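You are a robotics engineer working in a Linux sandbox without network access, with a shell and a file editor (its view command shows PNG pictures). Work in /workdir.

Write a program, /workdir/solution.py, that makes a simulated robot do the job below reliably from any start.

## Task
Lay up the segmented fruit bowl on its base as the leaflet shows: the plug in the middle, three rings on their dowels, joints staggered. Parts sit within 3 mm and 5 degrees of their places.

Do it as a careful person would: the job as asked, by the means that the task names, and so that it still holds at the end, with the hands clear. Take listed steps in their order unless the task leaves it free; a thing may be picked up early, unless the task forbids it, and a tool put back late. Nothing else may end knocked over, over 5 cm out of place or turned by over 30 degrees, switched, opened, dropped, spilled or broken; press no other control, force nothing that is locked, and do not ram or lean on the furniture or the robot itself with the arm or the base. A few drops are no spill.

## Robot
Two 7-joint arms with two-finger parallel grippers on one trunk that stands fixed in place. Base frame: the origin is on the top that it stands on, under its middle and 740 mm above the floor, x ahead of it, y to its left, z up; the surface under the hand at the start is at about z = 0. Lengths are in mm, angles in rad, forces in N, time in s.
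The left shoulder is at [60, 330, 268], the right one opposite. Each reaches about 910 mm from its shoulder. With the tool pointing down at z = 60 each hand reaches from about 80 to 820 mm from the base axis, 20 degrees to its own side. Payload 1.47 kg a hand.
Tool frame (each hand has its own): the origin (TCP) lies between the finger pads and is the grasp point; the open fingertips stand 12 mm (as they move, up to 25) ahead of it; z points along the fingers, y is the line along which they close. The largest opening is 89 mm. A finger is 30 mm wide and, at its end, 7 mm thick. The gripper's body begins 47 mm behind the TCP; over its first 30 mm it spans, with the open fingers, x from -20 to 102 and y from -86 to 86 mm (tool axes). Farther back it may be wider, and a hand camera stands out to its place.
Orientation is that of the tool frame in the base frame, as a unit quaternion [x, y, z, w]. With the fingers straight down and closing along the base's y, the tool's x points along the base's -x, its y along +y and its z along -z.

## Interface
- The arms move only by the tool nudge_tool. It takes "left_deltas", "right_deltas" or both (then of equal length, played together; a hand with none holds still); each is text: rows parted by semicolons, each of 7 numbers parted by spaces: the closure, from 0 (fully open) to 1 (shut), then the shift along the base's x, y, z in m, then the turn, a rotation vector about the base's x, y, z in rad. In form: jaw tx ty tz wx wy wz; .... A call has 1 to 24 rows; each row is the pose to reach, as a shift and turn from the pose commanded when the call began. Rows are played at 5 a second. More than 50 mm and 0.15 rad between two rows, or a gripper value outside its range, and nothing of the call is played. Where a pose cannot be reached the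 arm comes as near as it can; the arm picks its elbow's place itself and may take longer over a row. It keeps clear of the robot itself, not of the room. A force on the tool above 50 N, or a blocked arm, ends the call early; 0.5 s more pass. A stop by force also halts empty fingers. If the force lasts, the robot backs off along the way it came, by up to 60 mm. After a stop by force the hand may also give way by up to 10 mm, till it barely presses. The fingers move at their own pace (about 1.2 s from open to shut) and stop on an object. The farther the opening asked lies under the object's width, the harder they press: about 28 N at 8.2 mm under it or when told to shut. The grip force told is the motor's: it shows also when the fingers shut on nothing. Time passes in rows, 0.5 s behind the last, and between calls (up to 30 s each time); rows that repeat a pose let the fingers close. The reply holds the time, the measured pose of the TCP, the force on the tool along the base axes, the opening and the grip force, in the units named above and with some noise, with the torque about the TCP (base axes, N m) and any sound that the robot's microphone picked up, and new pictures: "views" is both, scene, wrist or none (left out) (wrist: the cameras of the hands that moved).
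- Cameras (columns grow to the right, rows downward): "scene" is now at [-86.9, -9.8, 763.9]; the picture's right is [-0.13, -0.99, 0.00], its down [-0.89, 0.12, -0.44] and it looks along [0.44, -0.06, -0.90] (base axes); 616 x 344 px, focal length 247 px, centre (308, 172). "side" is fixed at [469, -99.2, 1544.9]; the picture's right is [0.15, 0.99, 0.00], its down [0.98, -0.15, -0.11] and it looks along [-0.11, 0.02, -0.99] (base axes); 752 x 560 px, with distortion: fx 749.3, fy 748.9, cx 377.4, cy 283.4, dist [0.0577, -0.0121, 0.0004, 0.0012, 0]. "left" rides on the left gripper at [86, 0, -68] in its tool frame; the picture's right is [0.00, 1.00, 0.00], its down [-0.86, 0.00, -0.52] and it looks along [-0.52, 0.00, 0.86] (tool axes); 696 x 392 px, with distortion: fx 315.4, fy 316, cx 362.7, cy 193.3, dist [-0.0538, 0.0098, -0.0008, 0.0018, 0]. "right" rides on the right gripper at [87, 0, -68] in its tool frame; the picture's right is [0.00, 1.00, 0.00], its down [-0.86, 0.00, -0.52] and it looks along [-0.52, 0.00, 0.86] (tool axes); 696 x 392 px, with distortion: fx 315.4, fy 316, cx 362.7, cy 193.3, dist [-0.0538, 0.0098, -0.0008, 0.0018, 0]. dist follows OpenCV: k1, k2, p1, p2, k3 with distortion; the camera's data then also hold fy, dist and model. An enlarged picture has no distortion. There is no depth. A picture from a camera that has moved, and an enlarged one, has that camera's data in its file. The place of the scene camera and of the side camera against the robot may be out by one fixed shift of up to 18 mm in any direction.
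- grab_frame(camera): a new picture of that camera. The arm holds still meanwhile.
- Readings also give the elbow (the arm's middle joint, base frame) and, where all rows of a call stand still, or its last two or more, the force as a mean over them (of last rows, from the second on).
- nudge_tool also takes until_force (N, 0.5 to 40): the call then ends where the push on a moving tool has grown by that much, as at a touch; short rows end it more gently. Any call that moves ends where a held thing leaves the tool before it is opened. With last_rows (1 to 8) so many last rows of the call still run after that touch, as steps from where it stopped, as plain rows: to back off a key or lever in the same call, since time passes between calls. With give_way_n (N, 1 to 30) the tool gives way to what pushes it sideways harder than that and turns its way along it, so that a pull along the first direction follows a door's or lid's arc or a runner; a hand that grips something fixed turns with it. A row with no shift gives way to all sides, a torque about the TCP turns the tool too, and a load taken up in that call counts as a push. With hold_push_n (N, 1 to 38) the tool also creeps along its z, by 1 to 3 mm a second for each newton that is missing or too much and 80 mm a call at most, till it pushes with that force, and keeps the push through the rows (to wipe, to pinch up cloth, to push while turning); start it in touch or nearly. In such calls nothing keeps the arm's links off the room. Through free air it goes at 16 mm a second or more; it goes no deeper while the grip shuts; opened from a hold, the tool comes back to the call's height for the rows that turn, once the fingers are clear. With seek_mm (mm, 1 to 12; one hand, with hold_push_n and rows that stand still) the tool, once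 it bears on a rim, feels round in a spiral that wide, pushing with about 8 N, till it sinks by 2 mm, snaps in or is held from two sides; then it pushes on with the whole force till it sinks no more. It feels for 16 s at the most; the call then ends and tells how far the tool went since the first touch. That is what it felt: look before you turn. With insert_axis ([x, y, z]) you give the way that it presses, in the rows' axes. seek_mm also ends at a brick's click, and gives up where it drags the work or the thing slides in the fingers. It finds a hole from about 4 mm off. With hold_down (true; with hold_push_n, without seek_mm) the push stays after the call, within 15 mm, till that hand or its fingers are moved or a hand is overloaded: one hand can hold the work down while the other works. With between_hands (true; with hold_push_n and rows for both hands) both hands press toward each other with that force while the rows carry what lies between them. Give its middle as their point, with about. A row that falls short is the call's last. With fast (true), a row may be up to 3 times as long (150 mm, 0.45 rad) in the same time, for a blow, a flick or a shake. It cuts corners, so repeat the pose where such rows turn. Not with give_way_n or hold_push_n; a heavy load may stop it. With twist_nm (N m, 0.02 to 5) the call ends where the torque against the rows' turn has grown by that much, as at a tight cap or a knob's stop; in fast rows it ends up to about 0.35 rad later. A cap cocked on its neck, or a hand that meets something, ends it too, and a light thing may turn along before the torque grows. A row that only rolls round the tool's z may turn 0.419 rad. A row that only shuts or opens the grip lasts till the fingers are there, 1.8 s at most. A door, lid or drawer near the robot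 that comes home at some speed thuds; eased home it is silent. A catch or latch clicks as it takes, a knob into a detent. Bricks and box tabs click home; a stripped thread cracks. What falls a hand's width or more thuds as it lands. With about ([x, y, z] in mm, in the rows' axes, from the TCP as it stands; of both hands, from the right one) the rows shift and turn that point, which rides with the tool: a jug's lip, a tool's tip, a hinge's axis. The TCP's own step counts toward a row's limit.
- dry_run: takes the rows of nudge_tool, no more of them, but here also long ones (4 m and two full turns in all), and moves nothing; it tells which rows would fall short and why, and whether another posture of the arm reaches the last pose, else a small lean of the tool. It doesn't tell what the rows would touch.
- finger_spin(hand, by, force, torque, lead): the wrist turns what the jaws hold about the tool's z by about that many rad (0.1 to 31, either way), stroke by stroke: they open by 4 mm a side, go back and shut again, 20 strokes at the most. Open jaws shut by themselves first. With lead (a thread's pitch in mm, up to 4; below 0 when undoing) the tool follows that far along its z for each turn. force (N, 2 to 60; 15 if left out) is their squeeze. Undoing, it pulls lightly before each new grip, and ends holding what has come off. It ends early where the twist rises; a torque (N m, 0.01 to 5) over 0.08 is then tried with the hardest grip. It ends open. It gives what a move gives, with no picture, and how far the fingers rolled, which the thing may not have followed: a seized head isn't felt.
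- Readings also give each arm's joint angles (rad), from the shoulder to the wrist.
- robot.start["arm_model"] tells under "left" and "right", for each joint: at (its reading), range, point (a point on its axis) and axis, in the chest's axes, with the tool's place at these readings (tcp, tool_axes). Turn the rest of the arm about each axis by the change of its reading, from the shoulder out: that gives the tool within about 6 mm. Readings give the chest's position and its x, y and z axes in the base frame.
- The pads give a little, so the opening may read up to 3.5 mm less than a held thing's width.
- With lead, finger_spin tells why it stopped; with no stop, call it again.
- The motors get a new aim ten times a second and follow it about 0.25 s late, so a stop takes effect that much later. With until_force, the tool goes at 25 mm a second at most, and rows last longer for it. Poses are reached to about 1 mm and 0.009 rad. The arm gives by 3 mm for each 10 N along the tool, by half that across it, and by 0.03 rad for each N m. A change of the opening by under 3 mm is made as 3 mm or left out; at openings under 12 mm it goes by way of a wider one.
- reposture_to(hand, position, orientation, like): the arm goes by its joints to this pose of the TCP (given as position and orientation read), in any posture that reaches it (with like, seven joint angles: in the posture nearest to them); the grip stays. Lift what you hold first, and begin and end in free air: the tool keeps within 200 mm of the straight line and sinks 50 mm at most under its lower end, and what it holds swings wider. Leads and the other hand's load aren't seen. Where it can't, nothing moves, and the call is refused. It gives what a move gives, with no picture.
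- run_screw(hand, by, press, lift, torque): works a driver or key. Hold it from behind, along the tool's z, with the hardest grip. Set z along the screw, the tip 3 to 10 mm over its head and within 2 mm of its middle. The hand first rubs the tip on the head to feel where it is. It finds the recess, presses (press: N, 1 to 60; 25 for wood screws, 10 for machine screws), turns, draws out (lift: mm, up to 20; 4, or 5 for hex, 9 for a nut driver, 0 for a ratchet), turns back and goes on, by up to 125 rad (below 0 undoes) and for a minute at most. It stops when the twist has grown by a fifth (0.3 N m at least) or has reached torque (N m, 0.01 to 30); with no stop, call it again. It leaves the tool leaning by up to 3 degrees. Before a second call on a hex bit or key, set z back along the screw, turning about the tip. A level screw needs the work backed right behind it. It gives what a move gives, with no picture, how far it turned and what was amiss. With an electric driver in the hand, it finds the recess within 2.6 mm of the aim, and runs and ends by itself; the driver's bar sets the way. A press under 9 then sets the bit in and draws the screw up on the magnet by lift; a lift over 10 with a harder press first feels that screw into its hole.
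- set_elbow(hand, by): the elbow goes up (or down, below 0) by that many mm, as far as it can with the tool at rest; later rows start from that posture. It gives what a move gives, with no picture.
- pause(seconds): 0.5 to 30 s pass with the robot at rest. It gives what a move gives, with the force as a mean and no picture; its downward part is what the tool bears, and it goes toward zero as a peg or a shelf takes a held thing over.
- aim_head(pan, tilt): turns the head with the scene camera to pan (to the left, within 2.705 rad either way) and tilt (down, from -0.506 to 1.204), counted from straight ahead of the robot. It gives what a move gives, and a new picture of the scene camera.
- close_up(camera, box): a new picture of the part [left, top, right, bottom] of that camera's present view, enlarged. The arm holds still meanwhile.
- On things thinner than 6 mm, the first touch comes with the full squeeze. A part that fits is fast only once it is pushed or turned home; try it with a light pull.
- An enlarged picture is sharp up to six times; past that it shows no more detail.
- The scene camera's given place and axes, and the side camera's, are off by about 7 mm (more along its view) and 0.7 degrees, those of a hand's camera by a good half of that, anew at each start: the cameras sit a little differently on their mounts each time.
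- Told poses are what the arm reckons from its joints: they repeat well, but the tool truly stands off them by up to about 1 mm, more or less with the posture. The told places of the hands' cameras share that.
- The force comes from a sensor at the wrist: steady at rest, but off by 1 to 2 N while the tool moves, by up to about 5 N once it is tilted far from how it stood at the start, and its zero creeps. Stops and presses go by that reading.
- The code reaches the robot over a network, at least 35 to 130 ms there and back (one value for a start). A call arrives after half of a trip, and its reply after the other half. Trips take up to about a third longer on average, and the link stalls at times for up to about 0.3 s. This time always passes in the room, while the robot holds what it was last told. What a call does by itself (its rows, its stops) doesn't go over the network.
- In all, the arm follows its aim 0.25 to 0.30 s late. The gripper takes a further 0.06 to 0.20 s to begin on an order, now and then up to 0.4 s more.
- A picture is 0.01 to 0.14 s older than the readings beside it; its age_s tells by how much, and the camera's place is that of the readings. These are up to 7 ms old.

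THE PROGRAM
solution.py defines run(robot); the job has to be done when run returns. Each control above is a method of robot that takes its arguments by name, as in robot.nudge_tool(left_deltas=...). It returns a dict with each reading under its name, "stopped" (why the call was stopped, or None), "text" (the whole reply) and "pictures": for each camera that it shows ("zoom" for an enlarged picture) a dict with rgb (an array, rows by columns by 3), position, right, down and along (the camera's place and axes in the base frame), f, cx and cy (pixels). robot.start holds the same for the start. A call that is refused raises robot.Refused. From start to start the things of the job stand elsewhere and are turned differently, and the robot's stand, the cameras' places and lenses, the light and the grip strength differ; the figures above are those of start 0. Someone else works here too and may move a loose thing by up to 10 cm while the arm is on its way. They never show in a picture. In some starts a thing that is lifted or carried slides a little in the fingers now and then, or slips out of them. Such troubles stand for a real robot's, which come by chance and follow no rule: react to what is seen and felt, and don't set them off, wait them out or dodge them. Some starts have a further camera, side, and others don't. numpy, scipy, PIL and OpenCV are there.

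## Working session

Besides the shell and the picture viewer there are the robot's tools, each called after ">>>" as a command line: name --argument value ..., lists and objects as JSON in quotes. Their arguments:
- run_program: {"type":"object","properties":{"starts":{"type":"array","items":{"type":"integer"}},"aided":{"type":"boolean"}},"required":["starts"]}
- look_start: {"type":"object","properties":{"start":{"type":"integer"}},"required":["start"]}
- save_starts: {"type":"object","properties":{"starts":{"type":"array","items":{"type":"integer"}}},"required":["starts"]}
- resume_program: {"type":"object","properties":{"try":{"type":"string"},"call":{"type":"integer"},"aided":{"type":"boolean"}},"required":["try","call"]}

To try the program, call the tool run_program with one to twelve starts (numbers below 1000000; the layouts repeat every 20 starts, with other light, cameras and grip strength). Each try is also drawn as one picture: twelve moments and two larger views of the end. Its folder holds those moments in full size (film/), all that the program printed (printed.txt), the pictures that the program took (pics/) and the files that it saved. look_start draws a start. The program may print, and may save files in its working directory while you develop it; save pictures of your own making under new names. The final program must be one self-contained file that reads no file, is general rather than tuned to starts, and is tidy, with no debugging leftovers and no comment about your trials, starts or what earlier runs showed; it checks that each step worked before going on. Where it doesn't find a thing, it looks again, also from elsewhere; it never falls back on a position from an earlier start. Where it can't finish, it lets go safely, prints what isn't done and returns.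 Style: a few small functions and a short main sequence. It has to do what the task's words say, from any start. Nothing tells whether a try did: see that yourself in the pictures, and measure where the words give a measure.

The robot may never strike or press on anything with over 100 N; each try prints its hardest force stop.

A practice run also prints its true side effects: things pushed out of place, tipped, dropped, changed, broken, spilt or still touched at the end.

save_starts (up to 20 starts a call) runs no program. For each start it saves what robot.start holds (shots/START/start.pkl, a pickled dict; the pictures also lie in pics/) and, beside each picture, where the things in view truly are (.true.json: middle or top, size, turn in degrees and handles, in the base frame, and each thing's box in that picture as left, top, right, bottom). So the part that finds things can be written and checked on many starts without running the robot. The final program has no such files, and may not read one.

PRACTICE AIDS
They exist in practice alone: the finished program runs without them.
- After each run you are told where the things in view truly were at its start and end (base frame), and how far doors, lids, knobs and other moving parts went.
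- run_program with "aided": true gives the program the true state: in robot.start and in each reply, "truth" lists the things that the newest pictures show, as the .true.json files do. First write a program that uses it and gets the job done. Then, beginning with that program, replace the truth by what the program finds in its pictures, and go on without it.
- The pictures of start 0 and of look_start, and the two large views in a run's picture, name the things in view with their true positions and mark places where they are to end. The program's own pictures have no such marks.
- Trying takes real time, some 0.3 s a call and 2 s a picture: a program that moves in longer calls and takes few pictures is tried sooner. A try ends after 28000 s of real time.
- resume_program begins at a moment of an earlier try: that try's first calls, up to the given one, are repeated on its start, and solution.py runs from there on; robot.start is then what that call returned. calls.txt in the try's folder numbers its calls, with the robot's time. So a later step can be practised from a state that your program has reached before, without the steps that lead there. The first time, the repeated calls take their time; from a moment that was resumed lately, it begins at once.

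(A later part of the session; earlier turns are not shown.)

```bash
cd /workdir && cat work/p1_shapes.py
```

```text
"""Lay up the segmented fruit bowl: the plug, then three staggered rings on their dowels.

Lengths are in mm and angles in degrees, except joint angles (rad). A pose is a 4 x 4 matrix in
the base frame. The "hand frame" is the tool frame turned half round its y, so that its z is up
when the fingers point down; the hand's camera then sits on its -x side.
"""
import contextlib
import functools
import itertools
from collections import namedtuple

import cv2
import numpy as np
from scipy import ndimage
from scipy.optimize import least_squares
from scipy.spatial.distance import cdist
from scipy.spatial.transform import Rotation

MAT, BIRCH, WALNUT, YEW, PAPER, UNKNOWN = range(6)
# holes and dowels: (radius, angle to either side); seat: height, and turn of the first seat
Kind = namedtuple("Kind", "wood inner outer height holes dowels seat turn count")
KINDS = {
    "base": Kind(BIRCH, 0, 75.6, 52, None, (56, 30), 0, 0, 1),
    "plug": Kind(YEW, 0, 15, 25, None, None, 42, 0, 1),
    "small": Kind(BIRCH, 45, 80, 20, (56, 30), (70, 22.5), 52, 0, 4),
    "medium": Kind(WALNUT, 60, 96, 20, (70, 22.5), (86, 22.5), 72, 45, 4),
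    "large": Kind(BIRCH, 76, 108, 20, (86, 22.5), None, 92, 0, 4),
}
ORDER = ("plug", "small", "medium", "large")
DOWEL_RADIUS, DOWEL_HEIGHT, HOLE_RADIUS, SOCKET_RADIUS, JOINT_GAP = 4, 12, 4.4, 15.2, 0.4
STAND_RADIUS, STAND_HEIGHT, PLUG_FACE = 55, 34, 13.8
PLUG_PROFILE = ((PLUG_FACE, 0), (15.05, 2.4), (15.05, 22.6), (PLUG_FACE, 25))
LEAFLET_WIDTH, LEAFLET_DEPTH, LEAFLET_HEIGHT, LEAFLET_RUN = 420, 195, 265, 140
FLIP = np.diag([-1.0, 1.0, -1.0, 1.0])
# turns a segment over in its place
OVERTURN = np.array([(1.0, 0, 0, 0), (0, -1, 0, 0), (0, 0, -1, KINDS["small"].height), (0, 0, 0, 1)])
inv = np.linalg.inv
norm = np.linalg.norm


class Stuck(Exception):
    """The job cannot go on."""


class Setback(Exception):
    """A step failed or would fail; another way may still work."""


# ---------------------------------------------------------------- geometry

def pose(x=0.0, y=0.0, z=0.0, yaw=0.0, pitch=0.0, roll=0.0):
    matrix = np.eye(4)
    matrix[:3, :3] = Rotation.from_euler("ZYX", [yaw, pitch, roll], degrees=True).as_matrix()
    matrix[:3, 3] = x, y, z
    return matrix


def numbers(matrix):
    """The six numbers that pose() takes."""
    return np.r_[matrix[:3, 3], Rotation.from_matrix(matrix[:3, :3]).as_euler("ZYX", degrees=True)]


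def twist(vector):
    """Pose from a shift and a rotation vector."""
    matrix = np.eye(4)
    matrix[:3, :3] = cv2.Rodrigues(np.radians(vector[3:6], dtype=float))[0]
    matrix[:3, 3] = vector[:3]
    return matrix


def offset(start, end):
    """Shift and rotation vector, in the base's axes, from one pose to another."""
    turn = cv2.Rodrigues(end[:3, :3] @ start[:3, :3].T)[0][:, 0]
    return np.concatenate([end[:3, 3] - start[:3, 3], np.degrees(turn)])


def shifted(matrix, shift):
    return twist(np.r_[shift, 0, 0, 0]) @ matrix


def steps(start, end, shift=35, turn=7):
    """Poses on the straight way from start to end, no farther apart than shift and turn."""
    whole = offset(start, end)
    count = int(max(norm(whole[:3]) / shift, norm(whole[3:]) / turn)) + 1
    turned = shifted(start, -start[:3, 3])
    return [shifted(twist(whole * (index + 1) / count) @ turned, start[:3, 3]) for index in range(count)]


def moved(matrix, points):
    return points @ matrix[:3, :3].T + matrix[:3, 3]


def swept(poses, points):
    """The points at each of the poses."""
    return points @ poses[:, :3, :3].transpose(0, 2, 1) + poses[:, None, :3, 3]


def polar(radius, angle, z=0.0):
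    angle = np.radians(angle)
    return np.stack(np.broadcast_arrays(radius * np.cos(angle), radius * np.sin(angle), z), -1)


def bearing(vector):
    return np.degrees(np.arctan2(vector[1], vector[0]))


def lattice(*axes):
    return np.array(list(itertools.product(*axes)), float)


def arc(centre, radius, start, end, spacing=2.5):
    """Points and tangents along a level arc."""
    count = max(5, int(np.radians(end - start) * radius / spacing))
    angles = start + (np.arange(count) + 0.5) / count * (end - start)
    return np.hstack([centre + polar(radius, angles), polar(1, angles + 90)])


def line(start, end, spacing=2.0):
    """Points and tangents along a straight edge."""
    length = norm(end - start)
    shares = np.linspace(0, 1, max(3, int(length / spacing)) + 2)[1:-1, None]
    return np.hstack([start + shares * (end - start), 0 * shares + (end - start) / length])


def dowel_outline(foot, eye):
    near, top = bearing(eye - foot), np.array([0, 0, DOWEL_HEIGHT - 1.5])
    half = np.degrees(np.arccos(min(1, DOWEL_RADIUS / norm((eye - foot)[:2])))) - 3
    return [*(line(side, side + top, 1.5) for side in foot + polar(DOWEL_RADIUS, (near - half, near + half))),
            arc(foot, DOWEL_RADIUS, near - 70, near + 70, 1.5),
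            arc(foot + top, DOWEL_RADIUS, near + 100, near + 260, 1.5)]


def plug_outline(eye):
    """The plug's silhouette and, unless it is seen end on, the near rim of its top."""
    points = np.vstack([polar(radius, np.arange(0, 360, 15), z) for radius, z in PLUG_PROFILE])
    rays = (points - eye) @ np.linalg.svd([points.mean(0) - eye])[2].T
    corners = points[cv2.convexHull(np.float32(1000 * rays[:, 1:] / rays[:, :1]), returnPoints=False)[:, 0]]
    rim = arc((0, 0, KINDS["plug"].height), PLUG_FACE, bearing(eye) - 70, bearing(eye) + 70, 1.2)
    return [*map(line, corners, np.roll(corners, 1, 0))] + [rim] * int(norm(eye[:2]) > 0.7 * abs(eye[2]))


class Thing:
    """The base, the plug or a segment. Its frame lies on its underside, on the bowl's axis."""

    def __init__(self, name, where):
        self.name, self.kind, self.pose, self.trust = name, KINDS[name], where, -np.inf
        kind = self.kind
        self.pivot = np.array([(kind.inner + kind.outer) / 2 if kind.inner else 0, 0, kind.height / 2])
        quarters = (0, 90, 180, 270) if name == "base" else (0,)
        self.dowels = [polar(kind.dowels[0], quarter + side * kind.dowels[1], kind.height)
                       for quarter in quarters for side in (-1, 1)] if kind.dowels else []
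        # where it first meets its seat: its two holes, or its lower rim
        self.mouths = (polar(kind.holes[0], (-kind.holes[1], kind.holes[1])) if kind.holes else
                       polar(kind.outer, (0, 120, 240)))

    @property
    def middle(self):
        return moved(self.pose, self.pivot)

    @property
    def flat(self):
        """Whether it lies upright on the mat."""
        return self.pose[2, 2] > 0.9999 and abs(self.pose[2, 3]) < 0.5

    def distance(self, points):
        """Signed distance of points from the thing; it errs on the near side."""
        kind = self.kind
        x, y, z = np.moveaxis((points - self.pose[:3, 3]) @ self.pose[:3, :3], -1, 0)
        radius, y, x = np.hypot(x, y), abs(y), x if kind.inner else abs(x)
        gap = np.maximum(radius - kind.outer, abs(z - kind.height / 2) - kind.height / 2)
        if kind.inner:
            gap = np.maximum(gap, np.maximum(kind.inner - radius, (y - x) * 0.707 + JOINT_GAP))
        if self.name == "plug":
            gap = np.maximum(gap, 0.9 * (radius - PLUG_FACE) + 0.45 * (abs(z - kind.height / 2) - kind.height / 2))
        if self.name == "base":
            gap = np.maximum(gap, np.minimum(STAND_HEIGHT - z, radius - STAND_RADIUS))
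            x, y = np.maximum(x, y), np.minimum(x, y)
        if kind.dowels:
            foot = self.dowels[1]
            gap = np.minimum(gap, np.maximum(np.hypot(x - foot[0], y - foot[1]) - DOWEL_RADIUS,
                                             abs(z - foot[2]) - DOWEL_HEIGHT))
        return gap

    def edges(self, eye):
        """Points and tangents of the edges that may show from eye, in the base frame."""
        kind, eye = self.kind, moved(inv(self.pose), eye)
        top = np.array([0, 0, kind.height])
        found = [edge for foot in self.dowels for edge in dowel_outline(foot, eye)]
        if self.name == "base":
            found += [arc(top, kind.outer, 0, 360), arc(top, SOCKET_RADIUS, 0, 360)]
        elif self.name == "plug":
            found += plug_outline(eye)
        else:
            for face in (0 * top, top):
                found += [arc(face, radius, -43, 43) for radius in (kind.inner, kind.outer)]
                for side in (-1, 1):
                    back = face + polar(JOINT_GAP, -45 * side)
                    found.append(line(back + polar(kind.inner, 45 * side), back + polar(kind.outer, 45 * side)))
                found += [arc(face + mouth, HOLE_RADIUS, 0, 360, 1.5) for mouth in self.mouths]
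        found = np.vstack(found)
        return moved(self.pose, found[:, :3]), found[:, 3:] @ self.pose[:3, :3].T

    def layer(self, depth=0):
        """Points so far under its top, a little inside the rim."""
        kind = self.kind
        angles = np.linspace(-41, 41, 12) if kind.inner else np.arange(0, 360, 45)
        radii = np.linspace(kind.inner + 5, kind.outer - 5, 3)
        return moved(self.pose, polar(radii[:, None], angles, kind.height - depth).reshape(-1, 3))

    def overlaps(self, other):
        return min(self.distance(other.layer(10)).min(), other.distance(self.layer(10)).min()) < 0

    def hull(self):
        """Points on the rims of its top and underside, and on its dowels."""
        kind = self.kind
        angles = np.linspace(-45, 45, 19) if kind.inner else np.arange(0, 360, 15)
        floor = STAND_HEIGHT if self.name == "base" else 0
        rims = [polar(radius, angles, z) for radius in (kind.inner, (kind.inner + kind.outer) / 2, kind.outer)
                for z in (floor, kind.height)]
        return moved(self.pose, np.vstack(rims + [foot + [0, 0, DOWEL_HEIGHT] for foot in self.dowels]))


class Leaflet:
    """The leaning leaflet. Its frame lies in the middle of its front edge, x to its back."""

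    def __init__(self, where, width=LEAFLET_WIDTH):
        self.pose, self.width = where, width

    def distance(self, points):
        x, y, z = np.moveaxis(moved(inv(self.pose), points), -1, 0)
        face = (z * LEAFLET_RUN - x * LEAFLET_HEIGHT) / np.hypot(LEAFLET_RUN, LEAFLET_HEIGHT)
        return np.max([face, abs(y) - self.width / 2, z - LEAFLET_HEIGHT, x - LEAFLET_DEPTH], 0)

    def hull(self):
        sides = (-self.width / 2, self.width / 2)
        return moved(self.pose, np.vstack([lattice((0, LEAFLET_DEPTH), sides, (0,)),
                                           lattice((LEAFLET_RUN, LEAFLET_DEPTH), sides, (LEAFLET_HEIGHT,))]))


class Room:
    """The walls, the window sill and the next bench round the base, and the robot's columns."""

    def __init__(self, base, feet):
        self.base, self.feet = base, feet

    def distance(self, points):
        x, y, z = np.moveaxis(points - self.base.pose[:3, 3], -1, 0)
        gaps = [398 - x, y + 603, np.maximum(y + 567, 183 - z), np.max([y + 514, abs(z - 198) - 15, x - 200], 0),
                np.maximum(630 - y, z - 270)]
        x, y, z = np.moveaxis(points, -1, 0)
        gaps += [np.maximum(np.hypot(x - foot[0], y - foot[1]) - 64, z - 335) for foot in self.feet]
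        gaps += [np.hypot(x + 0.15 * (z - 110), y) - 25, np.maximum(np.hypot(x, y) - 51, z - 78),
                 np.max([abs(x) - 71, abs(y) - 29, abs(z - 93) - 21], 0)]
        return np.min(gaps, 0)


def clearance(points, obstacles):
    return np.min([obstacle.distance(points).min(-1) for obstacle in obstacles], 0)


def tip_reach(opening):
    """How far the fingertips stand ahead of the TCP: the fingers swing on 55 mm links."""
    return np.sqrt(55 ** 2 - (opening / 2 - 9) ** 2) - 29.9


def finger_thickness(height):
    return np.interp(height, (0, 10, 11, 38, 42, 73, 80, 104), (7, 7, 13.5, 13.5, 17, 48, 48, 28))


class Fingers:
    """The two fingers, as what they hide from the hand's camera."""

    def __init__(self, where, opening):
        self.pose, self.opening = where, opening

    def distance(self, points):
        x, y, z = np.moveaxis(moved(inv(self.pose), points), -1, 0)
        out, height = abs(y) - self.opening / 2, z + tip_reach(self.opening)
        return np.max([abs(x) - 15.5, -out - 1, out - finger_thickness(height), -height], 0)


@functools.cache
def hand_hull(opening):
    """Points on the fingers and, with some room to spare, on the gripper and its camera."""
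    heights = np.r_[0:80:5.5, 80:105:12]
    fingers = [(x * (15 if height < 67 else 7), side * (opening / 2 + out), height - tip_reach(opening))
               for height in heights for out in (0, finger_thickness(height))
               for x in (-1, -0.5, 0, 0.5, 1) for side in (-1, 1)]
    body = lattice(np.linspace(-27, 27, 4), np.linspace(-55, 55, 7), (45, 70, 95, 120, 145))
    camera = lattice((-114, -95, -76), (-16, 0, 16), (62, 82, 104))
    fittings = np.vstack([lattice((58,), (-20, 20), (82, 122)), lattice((0,), (-57, 57), (150, 175))])
    flange = np.vstack([polar(44, np.arange(0, 360, 30), z) for z in (150, 175, 200, 225)])
    return np.vstack([fingers, body, camera, fittings, flange])
```

```bash
cd /workdir && cat work/p2_vision.py
```

```text
# ---------------------------------------------------------------- seeing

CELL = 3.0
PLAN_X, PLAN_Y = np.arange(-120, 900, CELL), np.arange(-1000, 1000, CELL)
# log(red / green) and log(green / blue) of each material, less those of the mat
TINTS = np.array([(0, 0), (0.39, 0.27), (0.40, 0.04), (0.66, 0.36), (0.15, -0.14)])
# how far a fit may move a thing along and about its own x, y and z
LYING = (10, 10, 0.01, 0.01, 0.01, 10)
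STANDING = (10, 10, 0.01, 0.01, 0.01, 0.01)
FREE = (10, 10, 10, 5, 5, 10)
HELD = (0.5, 0.2, 0.3, 0.1, 0.3, 0.3)
SLIPPED = (6, 1, 6, 0.3, 6, 3)
STEADY = (2, 2, 0.5, 0.15, 0.15, 1)
Fit = namedtuple("Fit", "pose support count")


class View:
    """A picture with its camera; trim corrects where the camera was told to be."""

    def __init__(self, picture, trim=np.eye(4), fingers=None):
        self.picture, self.fingers = picture, [fingers] if fingers else []
        self.rgb = cv2.GaussianBlur(picture["rgb"].astype(np.float32), (0, 0), 0.7)
        self.told = pose(*picture["position"])
        axes = np.array([picture["right"], picture["down"], picture["along"]]).T
        self.told[:3, :3] = Rotation.from_matrix(axes).as_matrix()
        self.pose = self.told @ trim
        self.eye = self.pose[:3, 3]

    def project(self, points):
        """Pixel coordinates; far outside the picture for what the lens cannot see."""
        picture = self.picture
        k1, k2, p1, p2, _ = picture.get("dist", np.zeros(5))
        x, y, z = np.moveaxis((points - self.eye) @ self.pose[:3, :3], -1, 0)
        x, y = x / np.maximum(z, 1e-3), y / np.maximum(z, 1e-3)
        square = np.minimum(x * x + y * y, 3)
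        gain = 1 + k1 * square + k2 * square ** 2
        column = (x * gain + 2 * p1 * x * y + p2 * (square + 2 * x * x)) * picture["f"]
        row = (y * gain + p1 * (square + 2 * y * y) + 2 * p2 * x * y) * picture.get("fy", picture["f"])
        pixels = np.stack([column + picture["cx"] - 0.5, row + picture["cy"] - 0.5], -1)
        return np.where(square[..., None] < 3, pixels, -1000.0)

    def sample(self, pixels):
        return cv2.remap(self.rgb, pixels.astype(np.float32), None, cv2.INTER_LINEAR,
                         borderMode=cv2.BORDER_REPLICATE)

    def shows(self, points, blockers):
        """Which points lie in the picture with nothing in front of them."""
        pixels = self.project(points)
        seen = ((pixels > 3) & (pixels < np.array(self.rgb.shape[1::-1]) - 4)).all(-1)
        rays = self.eye - points[seen]
        steps = np.r_[2:12:2, 12:40:3.5, 40:130:6]
        samples = points[seen, None] + steps[:, None] * (rays / norm(rays, axis=1, keepdims=True))[:, None]
        gaps = np.min([blocker.distance(samples) for blocker in blockers + self.fingers], 0)
        seen[seen] = (gaps > np.minimum(0.15 * steps - 0.4, 1.5)).all(1)
        return seen

    def materials(self):
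        """Each pixel's material, told by its tint against the mat, the least red thing in view."""
        logs = np.log(cv2.GaussianBlur(self.rgb, (0, 0), 0.8) + 2)
        tint, light = logs[..., :2] - logs[..., 1:], logs[..., 1]
        usable = (light > 3.2) & (light < 5.3)
        mat = usable & (tint[..., 0] <= np.percentile(tint[usable, 0], 6) + 0.06)
        misses = norm((tint - np.median(tint[mat], 0))[:, :, None] - TINTS, axis=-1)
        light = light - np.median(light[mat])
        labels = misses.argmin(-1).astype(np.uint8)
        labels[(misses.min(-1) > 0.2) | (light < -1.7) | ((labels == PAPER) & (light < 0.1))] = UNKNOWN
        return labels

    def material(self, points):
        pixels = self.project(points).astype(np.float32).reshape(-1, points.shape[-2], 2)
        return cv2.remap(self.materials, pixels, None, cv2.INTER_NEAREST, borderValue=UNKNOWN).reshape(points.shape[:-1])

    def shares(self, part, blockers):
        """The shares of a part's top that show as its wood, and as mat."""
        face = part.layer()
        labels = np.where(self.shows(face, blockers), self.material(face), UNKNOWN)
        return np.mean(labels == part.kind.wood), np.mean(labels == MAT)

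    def cast(self, points, height):
        """Where the rays through these points meet a level plane."""
        rays = points - self.eye
        return (self.eye + rays * ((height - self.eye[2]) / np.minimum(rays[..., 2:], -20)))[..., :2]

    def plan(self, height, blockers=()):
        """The materials on a level plane, as a grid over PLAN_X and PLAN_Y."""
        points = np.stack(np.broadcast_arrays(PLAN_X[:, None], PLAN_Y, height), -1)
        labels = self.material(points)
        labels[norm(points[..., :2] - self.eye[:2], axis=-1) > 1.9 * (self.eye[2] - height)] = UNKNOWN
        for blocker in blockers:
            cells = ((self.cast(blocker.hull(), height)[:, ::-1] - (PLAN_Y[0], PLAN_X[0])) / CELL).astype(np.int32)
            cv2.fillConvexPoly(labels, cv2.convexHull(cells), UNKNOWN)
        return labels

    def match(self, points, tangents, reach):
        """For each model edge point: the picture's edge across it within reach mm, if any."""
        start = self.project(points)
        along = self.project(points + 0.1 * tangents) - start
        along /= norm(along, axis=1, keepdims=True) + 1e-9
        across = along[:, ::-1] * (-1, 1)
        span = max(2.5, reach * self.picture["f"] / np.median(norm(points - self.eye, axis=1)))
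        steps = np.arange(-round(2 * span) - 1, round(2 * span) + 2) / 2
        grid = start[:, None] + steps[:, None] * across[:, None]
        colours = np.mean([self.sample(grid + shift * along[:, None]) for shift in (-1.2, 0, 1.2)], 0)
        slope = 2 * norm(np.gradient(colours, axis=1), axis=2) / np.sqrt(colours.mean(2) + 10)
        before, here, after = slope[:, :-2], slope[:, 1:-1], slope[:, 2:]
        peaks = np.where((here >= before) & (here >= after) & (here > 0.3), here, 0)
        best = np.arange(len(start)), (np.sqrt(peaks) * np.exp(-(steps[1:-1] / span) ** 2)).argmax(1)
        bend = np.minimum(before[best] - 2 * here[best] + after[best], -1e-6)
        shift = steps[1:-1][best[1]] + 0.5 * np.clip((before[best] - after[best]) / (2 * bend), -1, 1)
        return start + shift[:, None] * across, across, peaks[best] > 0, span


def fit(view, things, freedom, blockers=(), reaches=(8, 6, 4, 2.5, 1.5, 1), frame=None):
    """Move things, as one body, till their edges lie on the picture's. Gives the first one's pose."""
    frame = things[0].pose @ pose(*things[0].pivot) if frame is None else frame
    points, tangents = map(np.vstack, zip(*(thing.edges(view.eye) for thing in things)))
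    seen = view.shows(points, [*(thing for thing in things if thing.name != "plug"), *blockers])
    if seen.sum() < 25:
        return Fit(things[0].pose, 0.0, 0)
    points, tangents = moved(inv(frame), points[seen]), tangents[seen]
    state, prior = np.zeros(6), np.diag(2.0 / np.square(freedom))

    def placed(vector):
        return moved(frame @ twist(vector), points)

    for reach in reaches:
        targets, across, found, span = view.match(placed(state), tangents, reach)
        for _ in range(3):
            miss, *nudged = [((view.project(placed(state + step)) - targets) * across).sum(1)
                             for step in np.vstack([np.zeros(6), 0.01 * np.eye(6)])]
            slopes = (np.array(nudged) - miss) / 0.01
            weighted = slopes * found / (1 + (4 * miss / span) ** 2)
            state -= np.linalg.solve(weighted @ slopes.T + prior, weighted @ miss + prior @ state)
    support = np.mean(found & (abs(miss) < 0.9))
    return Fit(frame @ twist(state) @ inv(frame) @ things[0].pose, support, len(points))


def plan_offsets(points, yaws):
    """Offsets into a flattened plan of these points, turned by each of the yaws."""
    cells = np.round([moved(pose(yaw=yaw), points)[:, :2] / CELL for yaw in yaws]).astype(int)
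    return cells[..., 0] * len(PLAN_Y) + cells[..., 1]


def plan_means(values, cells, offsets):
    return np.array([values.take(cells[:, None] + row, mode="clip").mean(1) for row in offsets]).T


def plan_point(cell):
    return PLAN_X[cell // len(PLAN_Y)], PLAN_Y[cell % len(PLAN_Y)]


@functools.cache
def stencil(name):
    """Yaws, and for each the plan offsets of a thing's body and of a band round it."""
    thing = Thing(name, np.eye(4))
    steps = np.arange(-126, 127, {"plug": 3, "base": 12}.get(name, 7))
    points = lattice(steps, steps, (0,))
    gap = thing.distance(points + [thing.pivot[0], 0, thing.kind.height - 9.9])
    yaws = np.arange(0, 360, 6) if thing.kind.inner else np.zeros(1)
    return yaws, plan_offsets(points[gap < -1], yaws), plan_offsets(points[(gap > 9) & (gap < 18)], yaws)


def spot(labels, name):
    """Rough poses at which such a thing, lying flat on the mat, would explain a plan."""
    wood, mat = labels == KINDS[name].wood, labels == MAT
    near = ndimage.maximum_filter(ndimage.minimum_filter(wood, 3), 11)
    near &= ndimage.maximum_filter(mat, 61 if name == "base" else 25)
    if KINDS[name].inner:
        near[::2] = near[:, ::2] = False
    cells = np.flatnonzero(near)
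    yaws, body, band = stencil(name)
    evidence = wood.astype(np.float32) - mat
    inside, around = plan_means(evidence, cells, body), -plan_means(evidence, cells, band)
    scores = np.where((inside > 0.4) & (around > 0.25), 0.6 * inside + 0.4 * around, 0)
    while scores.size and scores.max() > 0.45:
        cell, turn = np.unravel_index(scores.argmax(), scores.shape)
        where = pose(*plan_point(cells[cell]), 0, yaws[turn]) @ pose(-Thing(name, None).pivot[0])
        yield Thing(name, where)
        scores[norm(np.transpose(plan_point(cells)) - plan_point(cells[cell]), axis=1) < 45] = 0


def find_base(view, freedom=LYING):
    """The bare base in this view, or None."""
    for base in spot(view.plan(KINDS["base"].height - 7), "base"):
        dowels = np.array(base.dowels) + [0, 0, DOWEL_HEIGHT / 2]
        for freedom_now in (STANDING, freedom):
            turns = [base.pose @ pose(yaw=yaw) for yaw in range(-45, 45, 2)]
            shade = view.sample(view.project(np.array([moved(turn, dowels) for turn in turns]))).sum((1, 2))
            base.pose = turns[shade.argmin()]
            base.pose, support, count = fit(view, [base], freedom_now)
        if support > 0.55 and count > 120:
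            return base
    return None


def slid(part, angle):
    """A copy of the part, slid along its own arc."""
    return Thing(part.name, part.pose @ pose(yaw=angle))


def refit(view, part, blockers, reaches):
    """Correct a loose part's pose by the view. Gives the share of its edges that are seen there."""
    if not part.flat:
        twins = [part, Thing(part.name, part.pose @ OVERTURN)] if part.dowels else [part]
        part.pose = max((fit(view, [twin], FREE, blockers, reaches) for twin in twins),
                        key=lambda seen: seen.count * (seen.support - 0.5)).pose
        lowest, ray = part.hull()[:, 2].min(), part.middle - view.eye
        if lowest < 5:
            part.pose = shifted(part.pose, -lowest * ray / ray[2])
    freedom = STANDING if part.flat and not part.kind.inner else LYING
    part.pose, support, _ = fit(view, [part], freedom, blockers, reaches, pose(*part.middle))
    return support


def borne_out(view, guesses, blockers):
    """Those guesses that fit the view, up to the first that fits well; each with how far to trust it."""
    for part in guesses:
        if view.shares(part, blockers)[1] > 0.3:
            continue
        refit(view, part, blockers, (8, 6, 4))
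        support = refit(view, part, blockers, (3, 2, 1.5, 1))
        wood, mat = view.shares(part, blockers)
        part.trust = support + wood - 3 * mat - norm(part.middle - view.eye) / 500 - (0 if part.flat else 0.15)
        if support > (0.6 if part.flat else 0.72) and wood > 0.45 and mat < 0.06:
            yield part
            if support > 0.85:
                return


def distinct(guesses):
    """Of guesses that overlap, the most trusted."""
    parts = []
    for part in sorted(guesses, key=lambda part: -part.trust):
        if not any(part.overlaps(other) for other in parts):
            parts.append(part)
    return parts


def find_parts(view, blockers, known):
    """The parts that lie flat on the mat in this view, or still lie as they were known to."""
    labels = view.plan(10, blockers)
    groups = [[Thing(part.name, part.pose)] for part in known]
    groups += [[slid(rough, angle) for angle in ((0, -5, 5) if rough.kind.inner else (0,))]
               for name in ORDER for rough in spot(labels, name)]
    return distinct(part for group in groups for part in borne_out(view, group, blockers))


@functools.cache
def tumbles(name):
    """Poses over the origin in which a fallen part may rest, either face up: leaning or on its side."""
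    poses, pitches = [], (3, 90) if name == "plug" else (3, -20, 20, 43, 90, -90)
    for yaw, slope, pitch in itertools.product(range(0, 360, 15), (0, -15, 15), pitches):
        part = Thing(name, pose(yaw=yaw, roll=slope) @ pose(pitch=pitch))
        poses.append(shifted(part.pose, -np.r_[part.middle[:2], part.hull()[:, 2].min()]))
    return np.array(poses)


def find_tumbled(view, name, blockers):
    """Parts of this kind that lie any other way, from patches of their wood that nothing else explains."""
    wood = ndimage.binary_opening(view.plan(15, blockers) == KINDS[name].wood, iterations=2)
    patches, count = ndimage.label(wood)
    solid = np.vstack([Thing(name, np.eye(4)).layer(depth) for depth in (2, 10, 18)])
    bodies, found = swept(tumbles(name), solid), []
    for index in range(1, count + 1):
        patch = np.transpose(plan_point(np.flatnonzero(patches == index)))
        if not (1500 if KINDS[name].inner else 450) < len(patch) * CELL ** 2 < 12000:
            continue
        middle, patch = np.r_[patch.mean(0), 0], patch[::len(patch) // 120 + 1]
        shadows = view.cast(bodies + middle, 15)
        shifts = middle[:2] - shadows.mean(1)
        misses = [sum(cdist(shadow + shift, patch).min(axis).mean() for axis in (0, 1))
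                  for shadow, shift in zip(shadows, shifts)]
        guesses = [Thing(name, shifted(tumbles(name)[best], middle + np.r_[shifts[best], 0]))
                   for best in np.argsort(misses)[:8]]
        found += borne_out(view, guesses, blockers)
    return distinct(found)


def find_leaflet(view, base):
    """The leaflet behind the base, by the paper inside its rim and the mat outside; or None."""
    slope = np.array([LEAFLET_RUN, 0, LEAFLET_HEIGHT]) / np.hypot(LEAFLET_RUN, LEAFLET_HEIGHT)
    front = lattice((0,), np.linspace(-195, 195, 20), (0,))

    def sides(inset):
        return [rise * slope + (0, side * (LEAFLET_WIDTH / 2 - inset), 0)
                for rise in range(10, 110, 10) for side in (-1, 1)]

    rims = np.vstack([front + 5 * slope, sides(5)]), np.vstack([front - (5, 0, 0), sides(-5)])
    places = base.pose[:3, 3] + lattice(range(120, 250, 5), range(-240, 240, 5), (0,))
    best, found = 0.9, None
    for yaw in np.arange(-12, 12.1, 1.5):
        inside, outside = (view.material(places[:, None] + moved(pose(yaw=yaw), rim)) for rim in rims)
        scores = ((inside == PAPER) * 1.0 - (inside == MAT) + (outside == MAT) - (outside == PAPER)).mean(1)
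        if scores.max() > best:
            best, found = scores.max(), Leaflet(pose(*places[scores.argmax()], yaw), LEAFLET_WIDTH + 8)
    return found


def reconcile(sightings):
    """From views of the base, each with its pose as seen there: the camera's trim, the base, and the error."""
    marks = np.vstack([polar(KINDS["base"].outer, np.arange(0, 360, 30), KINDS["base"].height),
                       np.array(sightings[0][1].dowels) + (0, 0, DOWEL_HEIGHT)])
    first = numbers(sightings[0][1].pose)[[0, 1, 3]]
    seen = []
    for view, base in sightings:
        quarters = round((first[2] - numbers(base.pose)[3]) / 90)
        seen.append((view, view.project(moved(base.pose @ pose(yaw=90 * quarters), marks))))

    def misses(state):
        where = pose(*state[6:8], 0, state[8])
        return np.concatenate([
            (view.project(moved(view.pose @ inv(view.told @ twist(state)) @ where, marks)) - pixels).ravel()
            for view, pixels in seen] + [state[:6] * (0.1, 0.1, 0.1, 1, 1, 1)])

    solved = least_squares(misses, np.r_[np.zeros(6), first], loss="cauchy")
    return twist(solved.x), pose(*solved.x[6:8], 0, solved.x[8]), np.percentile(abs(solved.fun), 90)


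def calibrate(sightings):
    """The same, after each view has been fitted anew from what all of them say."""
    trim, where, _ = reconcile(sightings)
    for view, base in sightings:
        base.pose = view.pose @ inv(view.told @ trim) @ where
        base.pose = fit(view, [base], FREE, (), (2, 1.5, 1)).pose
    return reconcile(sightings)


def fit_held(view, part, pads, blockers):
    """Fit a part that is held between the pads, where it may have slid or tipped."""
    best = fit(view, [part], HELD, blockers, (1.2, 1, 0.8), pads)
    for down, along, tip in itertools.product((0, 5), (0, -5, 5), (0, -8, 8)):
        if best.support > 0.72:
            break
        guess = Thing(part.name, pads @ pose(along, 0, -down, 0, tip) @ inv(pads) @ part.pose)
        guess.pose = fit(view, [guess], SLIPPED, blockers, (5, 4, 2.5), pads).pose
        other = fit(view, [guess], SLIPPED, blockers, (1.5, 1, 0.8), pads)
        if other.support > best.support + 0.05:
            best = other
    return best
```

```bash
cd /workdir && cat work/p3_motion.py
```

```text
# ---------------------------------------------------------------- moving

LINK_RADIUS, FULL_OPENING, HOVER = 50, 88.9, 85
BERTH = 132  # what the robot keeps free round the middle line of the other arm
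TIGHT, ROOMY = 2.5, 22  # least clearance of straight moves, and of swings
HEIGHTS, LEANS = (150, 200, 260, 340), (0, 15, 30, 45, 55)
# changes of the joints that raise the hand, draw it in, and turn the elbow to either side
BENDS = np.array([(0, -0.1, 0, -0.25, 0, 0.3, 0), (0, -0.3, 0, 0.3, 0, 0, 0),
                  (-0.5, 0, 0.5, 0, 0, 0, 0), (0.5, 0, -0.5, 0, 0, 0, 0)])
# an imagined state of an arm, and the legs that lead there: (pose, joint angles or None if straight)
Course = namedtuple("Course", "pose joints legs")
# pose: the hand's, in the part's frame; square: fit for laying the part on the bowl
Grip = namedtuple("Grip", "name pose width square cost")
# pull: the shift that gets the part out from under the bowl's rim or the bracket of the head's pole
Grasp = namedtuple("Grasp", "part grip opening pull cost")


class Linkage:
    """The geometry of one arm, for planning its ways."""

    def __init__(self, start, side):
        self.side, self.sign = side, 1 if side == "left" else -1
        model = {key: np.array(value) for key, value in start["arm_model"][side].items()}
        self.rest, self.range, self.points = model["at"], model["range"].T, model["point"]
        self.axes = model["axis"] / norm(model["axis"], axis=1, keepdims=True)
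        self.screws = np.zeros((7, 4, 4))
        self.screws[:, :3, :3] = np.cross(np.eye(3), self.axes[:, None])
        self.screws[:, :3, 3] = np.cross(self.points, self.axes)
        self.chest, self.tool = pose(*start["chest position"]), pose(*model["tcp"])
        self.chest[:3, :3], self.tool[:3, :3] = np.transpose(start["chest axes"]), model["tool_axes"].T
        self.foot = moved(self.chest, self.points[0]) * (1, 1, 0)
        self.barred = []  # poses that the robot fell short of

    def chain(self, joints):
        """The hand's pose, and each joint's place and axis, at these joint angles (or rows of them)."""
        angles = (joints - self.rest)[..., None, None]
        turns = np.eye(4) + np.sin(angles) * self.screws + (1 - np.cos(angles)) * (self.screws @ self.screws)
        frames = np.stack(list(itertools.accumulate(np.moveaxis(turns, -3, 0), np.matmul, initial=self.chest))[1:], -3)
        points, axes = ((frames[..., :3, :3] @ vectors[..., None])[..., 0] for vectors in (self.points, self.axes))
        return frames[..., 6, :, :] @ self.tool @ FLIP, points + frames[..., :3, 3], axes

    def links(self, joints):
        """Middles of balls that fill the arm from the elbow on; elbow and wrist bulge outward."""
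        points, axes = (np.moveaxis(vectors, -2, 0) for vectors in self.chain(joints)[1:])
        elbow, wrist = points[3] + 68 * self.sign * axes[3], points[5] + 50 * self.sign * axes[5]
        waist = points[5] + 0.55 * axes[4] * ((points[3] - points[5]) * axes[4]).sum(-1, keepdims=True)
        return np.stack([*points[[2, 3, 5, 6]], *np.linspace(elbow, waist, 4), *np.linspace(wrist, waist, 4)], -2)

    def solve(self, joints, goal, free=1, spare=0):
        """The nearest joint angles for a pose, as the robot would choose them; free masks the joints."""
        for _ in range(14):
            hand, points, axes = self.chain(joints)
            miss = offset(hand, goal) * (1, 1, 1, 3.5, 3.5, 3.5)
            if norm(miss) < 0.5:
                joints = (joints + np.pi) % (2 * np.pi) - np.pi
                if (np.minimum(joints - self.range[0], self.range[1] - joints) > spare).all():
                    return joints
                break
            slopes = np.hstack([np.cross(axes, hand[:3, 3] - points), 200 * axes]) * np.reshape(free, (-1, 1))
            step = slopes @ np.linalg.solve(slopes.T @ slopes + 20 * np.eye(6), miss)
            joints = joints + step / max(1, 2 * abs(step).max())
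        raise Setback("a pose is out of reach")

    def postures(self, goal, obstacles):
        """Courses that stand at the goal, with the elbow up and a little to either side; the roomiest first."""
        turn, found = np.radians(bearing(goal[:3, 3] - self.foot)) * self.axes[0, 2], []
        for swivel in (0.3, -0.3, 0.8, -0.8):
            guess = np.array([turn - swivel, 0, swivel, 1.9, 0, 1.25, 0])
            hand, _, axes = self.chain(guess)
            guess[6] = np.radians(offset(hand, goal)[3:] @ axes[6])
            with contextlib.suppress(Setback):
                found.append(Course(goal, self.solve(guess, goal, np.arange(7) != 2, np.r_[[0.08] * 6, 0.27]), []))
        return sorted(found, key=lambda course: -min(self.elbow_room(course, obstacles), 40))

    def elbow_room(self, course, obstacles):
        return clearance(self.links(course.joints), obstacles) - LINK_RADIUS

    def straight(self, course, goal, body, obstacles, margin=TIGHT):
        """The course continued straight to the goal; body (points in the hand frame) must keep clear."""
        if norm(offset(course.pose, goal)) < 1:
            return course
        joints = np.array(list(itertools.accumulate(steps(course.pose, goal), self.solve, initial=course.joints)))
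        hands = np.array([course.pose] + steps(course.pose, goal, 12))
        if (abs(np.diff(joints, axis=0)).max() > 0.6 or any(norm(offset(goal, bar)) < 25 for bar in self.barred)
                or not keeps_clear(swept(hands, body), obstacles, margin)
                or not keeps_clear(self.links(joints), obstacles, LINK_RADIUS)):
            raise Setback(f"the {self.side} arm has no clear way")
        return Course(goal, joints[-1], course.legs + [(goal, None)])

    def swing(self, course, end, body, obstacles, bend=None):
        """The course continued to these joint angles, all joints turning evenly, or with a bend halfway."""
        corners = [course.joints, end] if bend is None else [course.joints, (course.joints + end) / 2 + bend, end]
        joints = np.vstack([course.joints, *spaced(corners, (14, 14, 8, 12, 8, 8, 4))])
        if not (keeps_clear(self.links(joints), obstacles, LINK_RADIUS)
                and keeps_clear(swept(self.chain(joints)[0], body), obstacles, ROOMY, strict=True)):
            raise Setback(f"the {self.side} arm has no clear way")
        stops = np.vstack(spaced(corners, [0.85] * 6 + [0]))
        return Course(self.chain(end)[0], end, course.legs + list(zip(self.chain(stops)[0], stops)))

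    def exits(self, course, body, obstacles):
        """The course continued up to each of the heights in turn, and aside where the room is cramped."""
        asides = np.vstack([np.zeros(3), polar(45, np.arange(0, 360, 30))])
        for height in HEIGHTS:
            with contextlib.suppress(Setback):
                course = self.straight(course, shifted(course.pose, (0, 0, max(0, height - course.pose[2, 3]))), body, obstacles)
            with contextlib.suppress(Setback):
                for _ in range(2):
                    hands = moved(course.pose, body) + asides[:, None]
                    gaps = np.minimum(clearance(hands, obstacles[:2]), clearance(hands, obstacles[2:3]) + 20)
                    if gaps[0] < 55:
                        course = self.straight(course, shifted(course.pose, asides[gaps.argmax()]), body, obstacles)
            yield course

    def travels(self, course, errands, body, obstacles):
        """For each errand (poses to go through straight) that can be run: its number, and the course."""
        starts = functools.cache(lambda: list(self.exits(course, body, obstacles)))
        for number, goals in enumerate(errands):
            if clearance(np.vstack([moved(goal, body) for goal in goals]), obstacles) < TIGHT:
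                continue
            for end in self.postures(goals[-1], obstacles):
                found = self.elbow_room(end, obstacles) > 0 and self.join(starts(), end, goals[0], body, obstacles)
                if found:
                    yield number, found
                    break

    def join(self, starts, end, before, body, obstacles):
        """The lowest clear course from one of the starts to the end, by way of a pose before it; or None."""
        with contextlib.suppress(Setback):
            backs = self.exits(self.straight(end, before, body, obstacles), body, obstacles)
            for start, back in zip(starts, backs):
                if clearance(np.vstack([moved(start.pose, body), moved(back.pose, body)]), obstacles) < ROOMY:
                    continue
                for bend in (None, *BENDS):
                    with contextlib.suppress(Setback):
                        across = self.swing(start, back.joints, body, obstacles, bend)
                        return end._replace(legs=across.legs + back.legs[-2::-1] + [(end.pose, None)])
        return None

    def travel(self, course, goals, body, obstacles):
        """The course continued up, across as low as is clear, and down through the goals."""
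        for _, found in self.travels(course, [goals], body, obstacles):
            return found
        raise Setback(f"the {self.side} arm has no clear way")


class Berth:
    """The room that the robot keeps free round an arm that stands at these joint angles."""

    def __init__(self, arm, joints):
        (hand, points, _), links = arm.chain(joints), arm.links(joints)
        self.line = np.vstack([np.linspace(points[0], points[2], 6), links, np.linspace(points[3], links[-1], 4),
                               np.linspace(points[6], hand[:3, 3], 4)])

    def distance(self, points):
        return cdist(points.reshape(-1, 3), self.line).min(1).reshape(points.shape[:-1]) - BERTH


class Arm(Linkage):
    """One arm with its hand and camera. load is the grip on the part that it holds, if any."""

    def __init__(self, robot, side):
        super().__init__(robot.start, side)
        self.robot, self.jaw, self.trim, self.load = robot, 0.0, np.eye(4), None
        self.read(robot.start)

    def read(self, reply):
        self.pose = pose(*reply[self.side + "_position"])
        self.pose[:3, :3] = Rotation.from_quat(reply[self.side + "_orientation"]).as_matrix() @ FLIP[:3, :3]
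        self.joints = np.array(reply[self.side + "_joint angles"])
        self.opening = reply[self.side + "_grip_width"]
        if self.load and self.opening < self.load.width - 5:
            name, self.load, self.jaw = self.load.name, None, 0.75
            raise Setback(f"a {name} part slipped out of the {self.side} hand")
        return not reply["stopped"]

    def course(self):
        return Course(self.pose, self.joints, [])

    def body(self):
        return laden(self.load) if self.load else hand_hull(round(self.opening))

    def held(self):
        return Thing(self.load.name, self.pose @ inv(self.load.pose))

    def look(self):
        picture = self.robot.grab_frame(camera=self.side)["pictures"][self.side]
        return View(picture, self.trim, Fingers(self.pose, self.opening))

    def rows(self, poses):
        ways = [offset(self.pose, goal) * np.repeat((0.001, np.pi / 180), 3) for goal in poses]
        return {self.side + "_deltas": ";".join(" ".join(f"{value:.6f}" for value in (self.jaw, *way)) for way in ways)}

    def follow(self, poses, **options):
        """Go through the poses. Tells whether nothing stopped the arm."""
        return all(self.read(self.robot.nudge_tool(**self.rows(poses[first:first + 20]), views="none", **options))
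                   for first in range(0, len(poses), 20))

    def move(self, goal):
        return self.follow(steps(self.pose, goal))

    def feel(self, goal, force=10, pace=5):
        """Go slowly and straight to the goal. Tells whether nothing was in the way."""
        return self.follow(steps(self.pose, goal, pace), until_force=force)

    def press(self, force, **options):
        """Push along the fingers with this force, then ease off."""
        self.follow([self.pose] * 8, hold_push_n=force, **options)
        self.move(self.pose @ pose(z=0.25 * force))

    def grip(self, opening):
        self.jaw = float(np.clip(1 - opening / FULL_OPENING, 0, 1))
        self.follow([self.pose] * 3)

    def clasp(self, part, grip):
        """Shut the fingers on the part. Tells whether they hold it; if not, they open again."""
        opening = self.opening
        self.grip(0)
        if -4.5 < self.opening - grip.width < 2:
            self.load = grip._replace(pose=inv(part.pose) @ self.pose)
        else:
            self.grip(opening)
        return bool(self.load)

    def release(self, retreat=(0, 0, 55)):
        self.load = None
        self.grip(self.opening + 13)
        self.move(shifted(self.pose, retreat))

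    def reposture(self, goal, joints):
        turn = Rotation.from_matrix((goal @ FLIP)[:3, :3]).as_quat()
        try:
            self.read(self.robot.reposture_to(hand=self.side, position=goal[:3, 3].tolist(),
                                              orientation=turn.tolist(), like=joints.tolist()))
        except self.robot.Refused:
            hands = [self.pose, *self.chain(*spaced([self.joints, joints], 4))[0]]
            self.follow([step for start, end in zip(hands, hands[1:]) for step in steps(start, end)])

    def run(self, legs):
        for goal, joints in legs:
            if joints is not None:
                self.reposture(goal, joints)
            elif norm(offset(self.pose, goal)) > 2.5:
                self.move(goal)
            if norm(offset(self.pose, goal)) > 6:
                self.barred.append(goal)
                raise Setback(f"the {self.side} arm was stopped on its way")

    def allows(self, goal, any_posture=False):
        """Whether the robot itself finds the way to the goal in reach and clear of its own body."""
        text = self.robot.dry_run(**self.rows(steps(self.pose, goal)[-4:]))["text"]
        return "fall short" not in text or (any_posture and "another posture" in text)


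def spaced(corners, density):
    """Joint angles from each corner to the next, about so many for each rad."""
    return [np.linspace(start, end, int((abs(end - start) * density).max()) + 2)[1:]
            for start, end in zip(corners, corners[1:])]


def keeps_clear(points, obstacles, margin, strict=False):
    """Whether moving points keep the margin from all obstacles, or else come no nearer than at first."""
    middles = points.mean(1)
    sizes = norm(points - middles[:, None], axis=2).max(1)
    for obstacle in obstacles:
        if isinstance(obstacle, Thing) and points[..., 2].min() > obstacle.middle[2] + 60 + margin:
            continue
        near = obstacle.distance(middles) < sizes + margin
        gaps = obstacle.distance(points[near]).min(1)
        if near.any() and gaps.min() < (min(margin, gaps[0] - 0.5) if near[0] and not strict else margin):
            return False
    return True


@functools.cache
def grips(name):
    """Ways to hold a part, square or leaning: across its wall from either face, by its faces, or by a dowel."""
    kind, found = KINDS[name], []

    def add(tips, lean, width, cost, square=False):
        for roll in (0, -12, 12) if width > 2 * DOWEL_RADIUS and kind.inner else (0,):
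            rise = 15 * np.sin(np.radians(lean)) + abs(roll) / 2 * np.cos(np.radians(lean))
            hand = tips @ pose(z=rise, pitch=lean, roll=roll) @ pose(z=tip_reach(width))
            found.append(Grip(name, hand, width + abs(roll) / 5, square and not roll, cost + lean / 10 + abs(roll) / 2.5))

    if name == "plug":
        for turn, lean in itertools.product(range(0, 360, 20), LEANS):
            add(pose(z=3.5 if lean else 11.5, yaw=turn), lean, 2 * kind.outer, 0, lean == 0)
        return found
    width = kind.outer - np.sqrt(kind.inner ** 2 - 15 ** 2)
    for along, turn, lean in itertools.product((0, -12, 12, -24, 24, -34, 34), (-90, 90), LEANS):
        ray, cost = pose(yaw=along), abs(along) / 12
        wall = ray @ pose(kind.outer - width / 2, 0, 3.5, turn)
        add(wall, lean, width, cost, abs(along) <= 12 and lean <= 15)
        for short in (0, 5):
            add(OVERTURN @ wall @ pose(z=short), lean, width, cost + short / 2)
            for radius, pitch in ((kind.outer - 19 + short, 90), (kind.inner + 19 - short, -90)):
                add(ray @ pose(radius, 0, kind.height / 2, 0, pitch) @ pose(yaw=turn), lean, kind.height, cost + short / 2)
    for foot, yaw, lean in itertools.product(Thing(name, None).dowels, range(0, 360, 45), (0, 30, 45)):
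        add(pose(*foot + polar(-11 if lean else 0, yaw, 2.5), yaw), lean, 2 * DOWEL_RADIUS, 7)
    return found


def from_top(grip):
    """Whether a part that is held so can be put down upright."""
    return grip.pose[2, 2] > 0.5


def partners(grip):
    """The grips from the top by which the other hand can take over a part that is held so; best first."""
    def hull(one, play):
        return moved(one.pose, hand_hull(round(one.width + play)))

    slack = np.where(hand_hull(0)[:, 2] > 40, 10, 3)
    for other in sorted(filter(from_top, grips(grip.name)), key=lambda other: other.cost):
        if other.width > 2 * DOWEL_RADIUS and -0.6 < other.pose[:3, 2] @ grip.pose[:3, 2] < 0.15 and all(
                (cdist(hull(grip, play), hull(other, 13 - play)) > slack[:, None] + slack).all() for play in (0, 13)):
            yield other


def laden(grip):
    """Points on the hand and on the part that it holds, in the hand frame."""
    return np.vstack([hand_hull(round(grip.width)), Thing(grip.name, inv(grip.pose)).hull()])


def grasps(part, obstacles, centre, square):
    """The grips that have room round a lying part; centre is the bowl's."""
    near = [thing for thing in obstacles if thing.distance(part.middle) < 260]
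    outward = polar(1, bearing(min(part.middle - centre, part.middle, key=norm)))

    def room(start, end, body, things):
        return clearance(np.vstack([moved(step, body) for step in steps(start, end, 12)]), things)

    for grip, play in itertools.product(grips(part.name), (14, 8)):
        hand, opening = part.pose @ grip.pose, round(grip.width + play)
        if (square and not grip.square) or hand[2, 2] < 0.5:
            continue
        empty, full = hand_hull(opening), laden(grip)
        if moved(hand, empty)[:, 2].min() < TIGHT:
            continue
        gap = room(hand @ pose(z=HOVER), hand, empty, near)
        if gap < TIGHT or room(hand @ pose(z=HOVER), hand, empty, [part]) < 1.5:
            continue
        for pull in (0, 15, 30, 45):
            out = shifted(hand, pull * outward)
            rising = room(out, shifted(out, (0, 0, 120)), full, near)
            if rising > TIGHT and room(hand, out, full, near) > 1:
                cost = max(0, 9 - min(gap, rising)) / 2 + (14 - play) / 6 + pull / 15
                yield Grasp(part, grip, opening, pull * outward, grip.cost + cost)
                if rising > 6:
                    break
```

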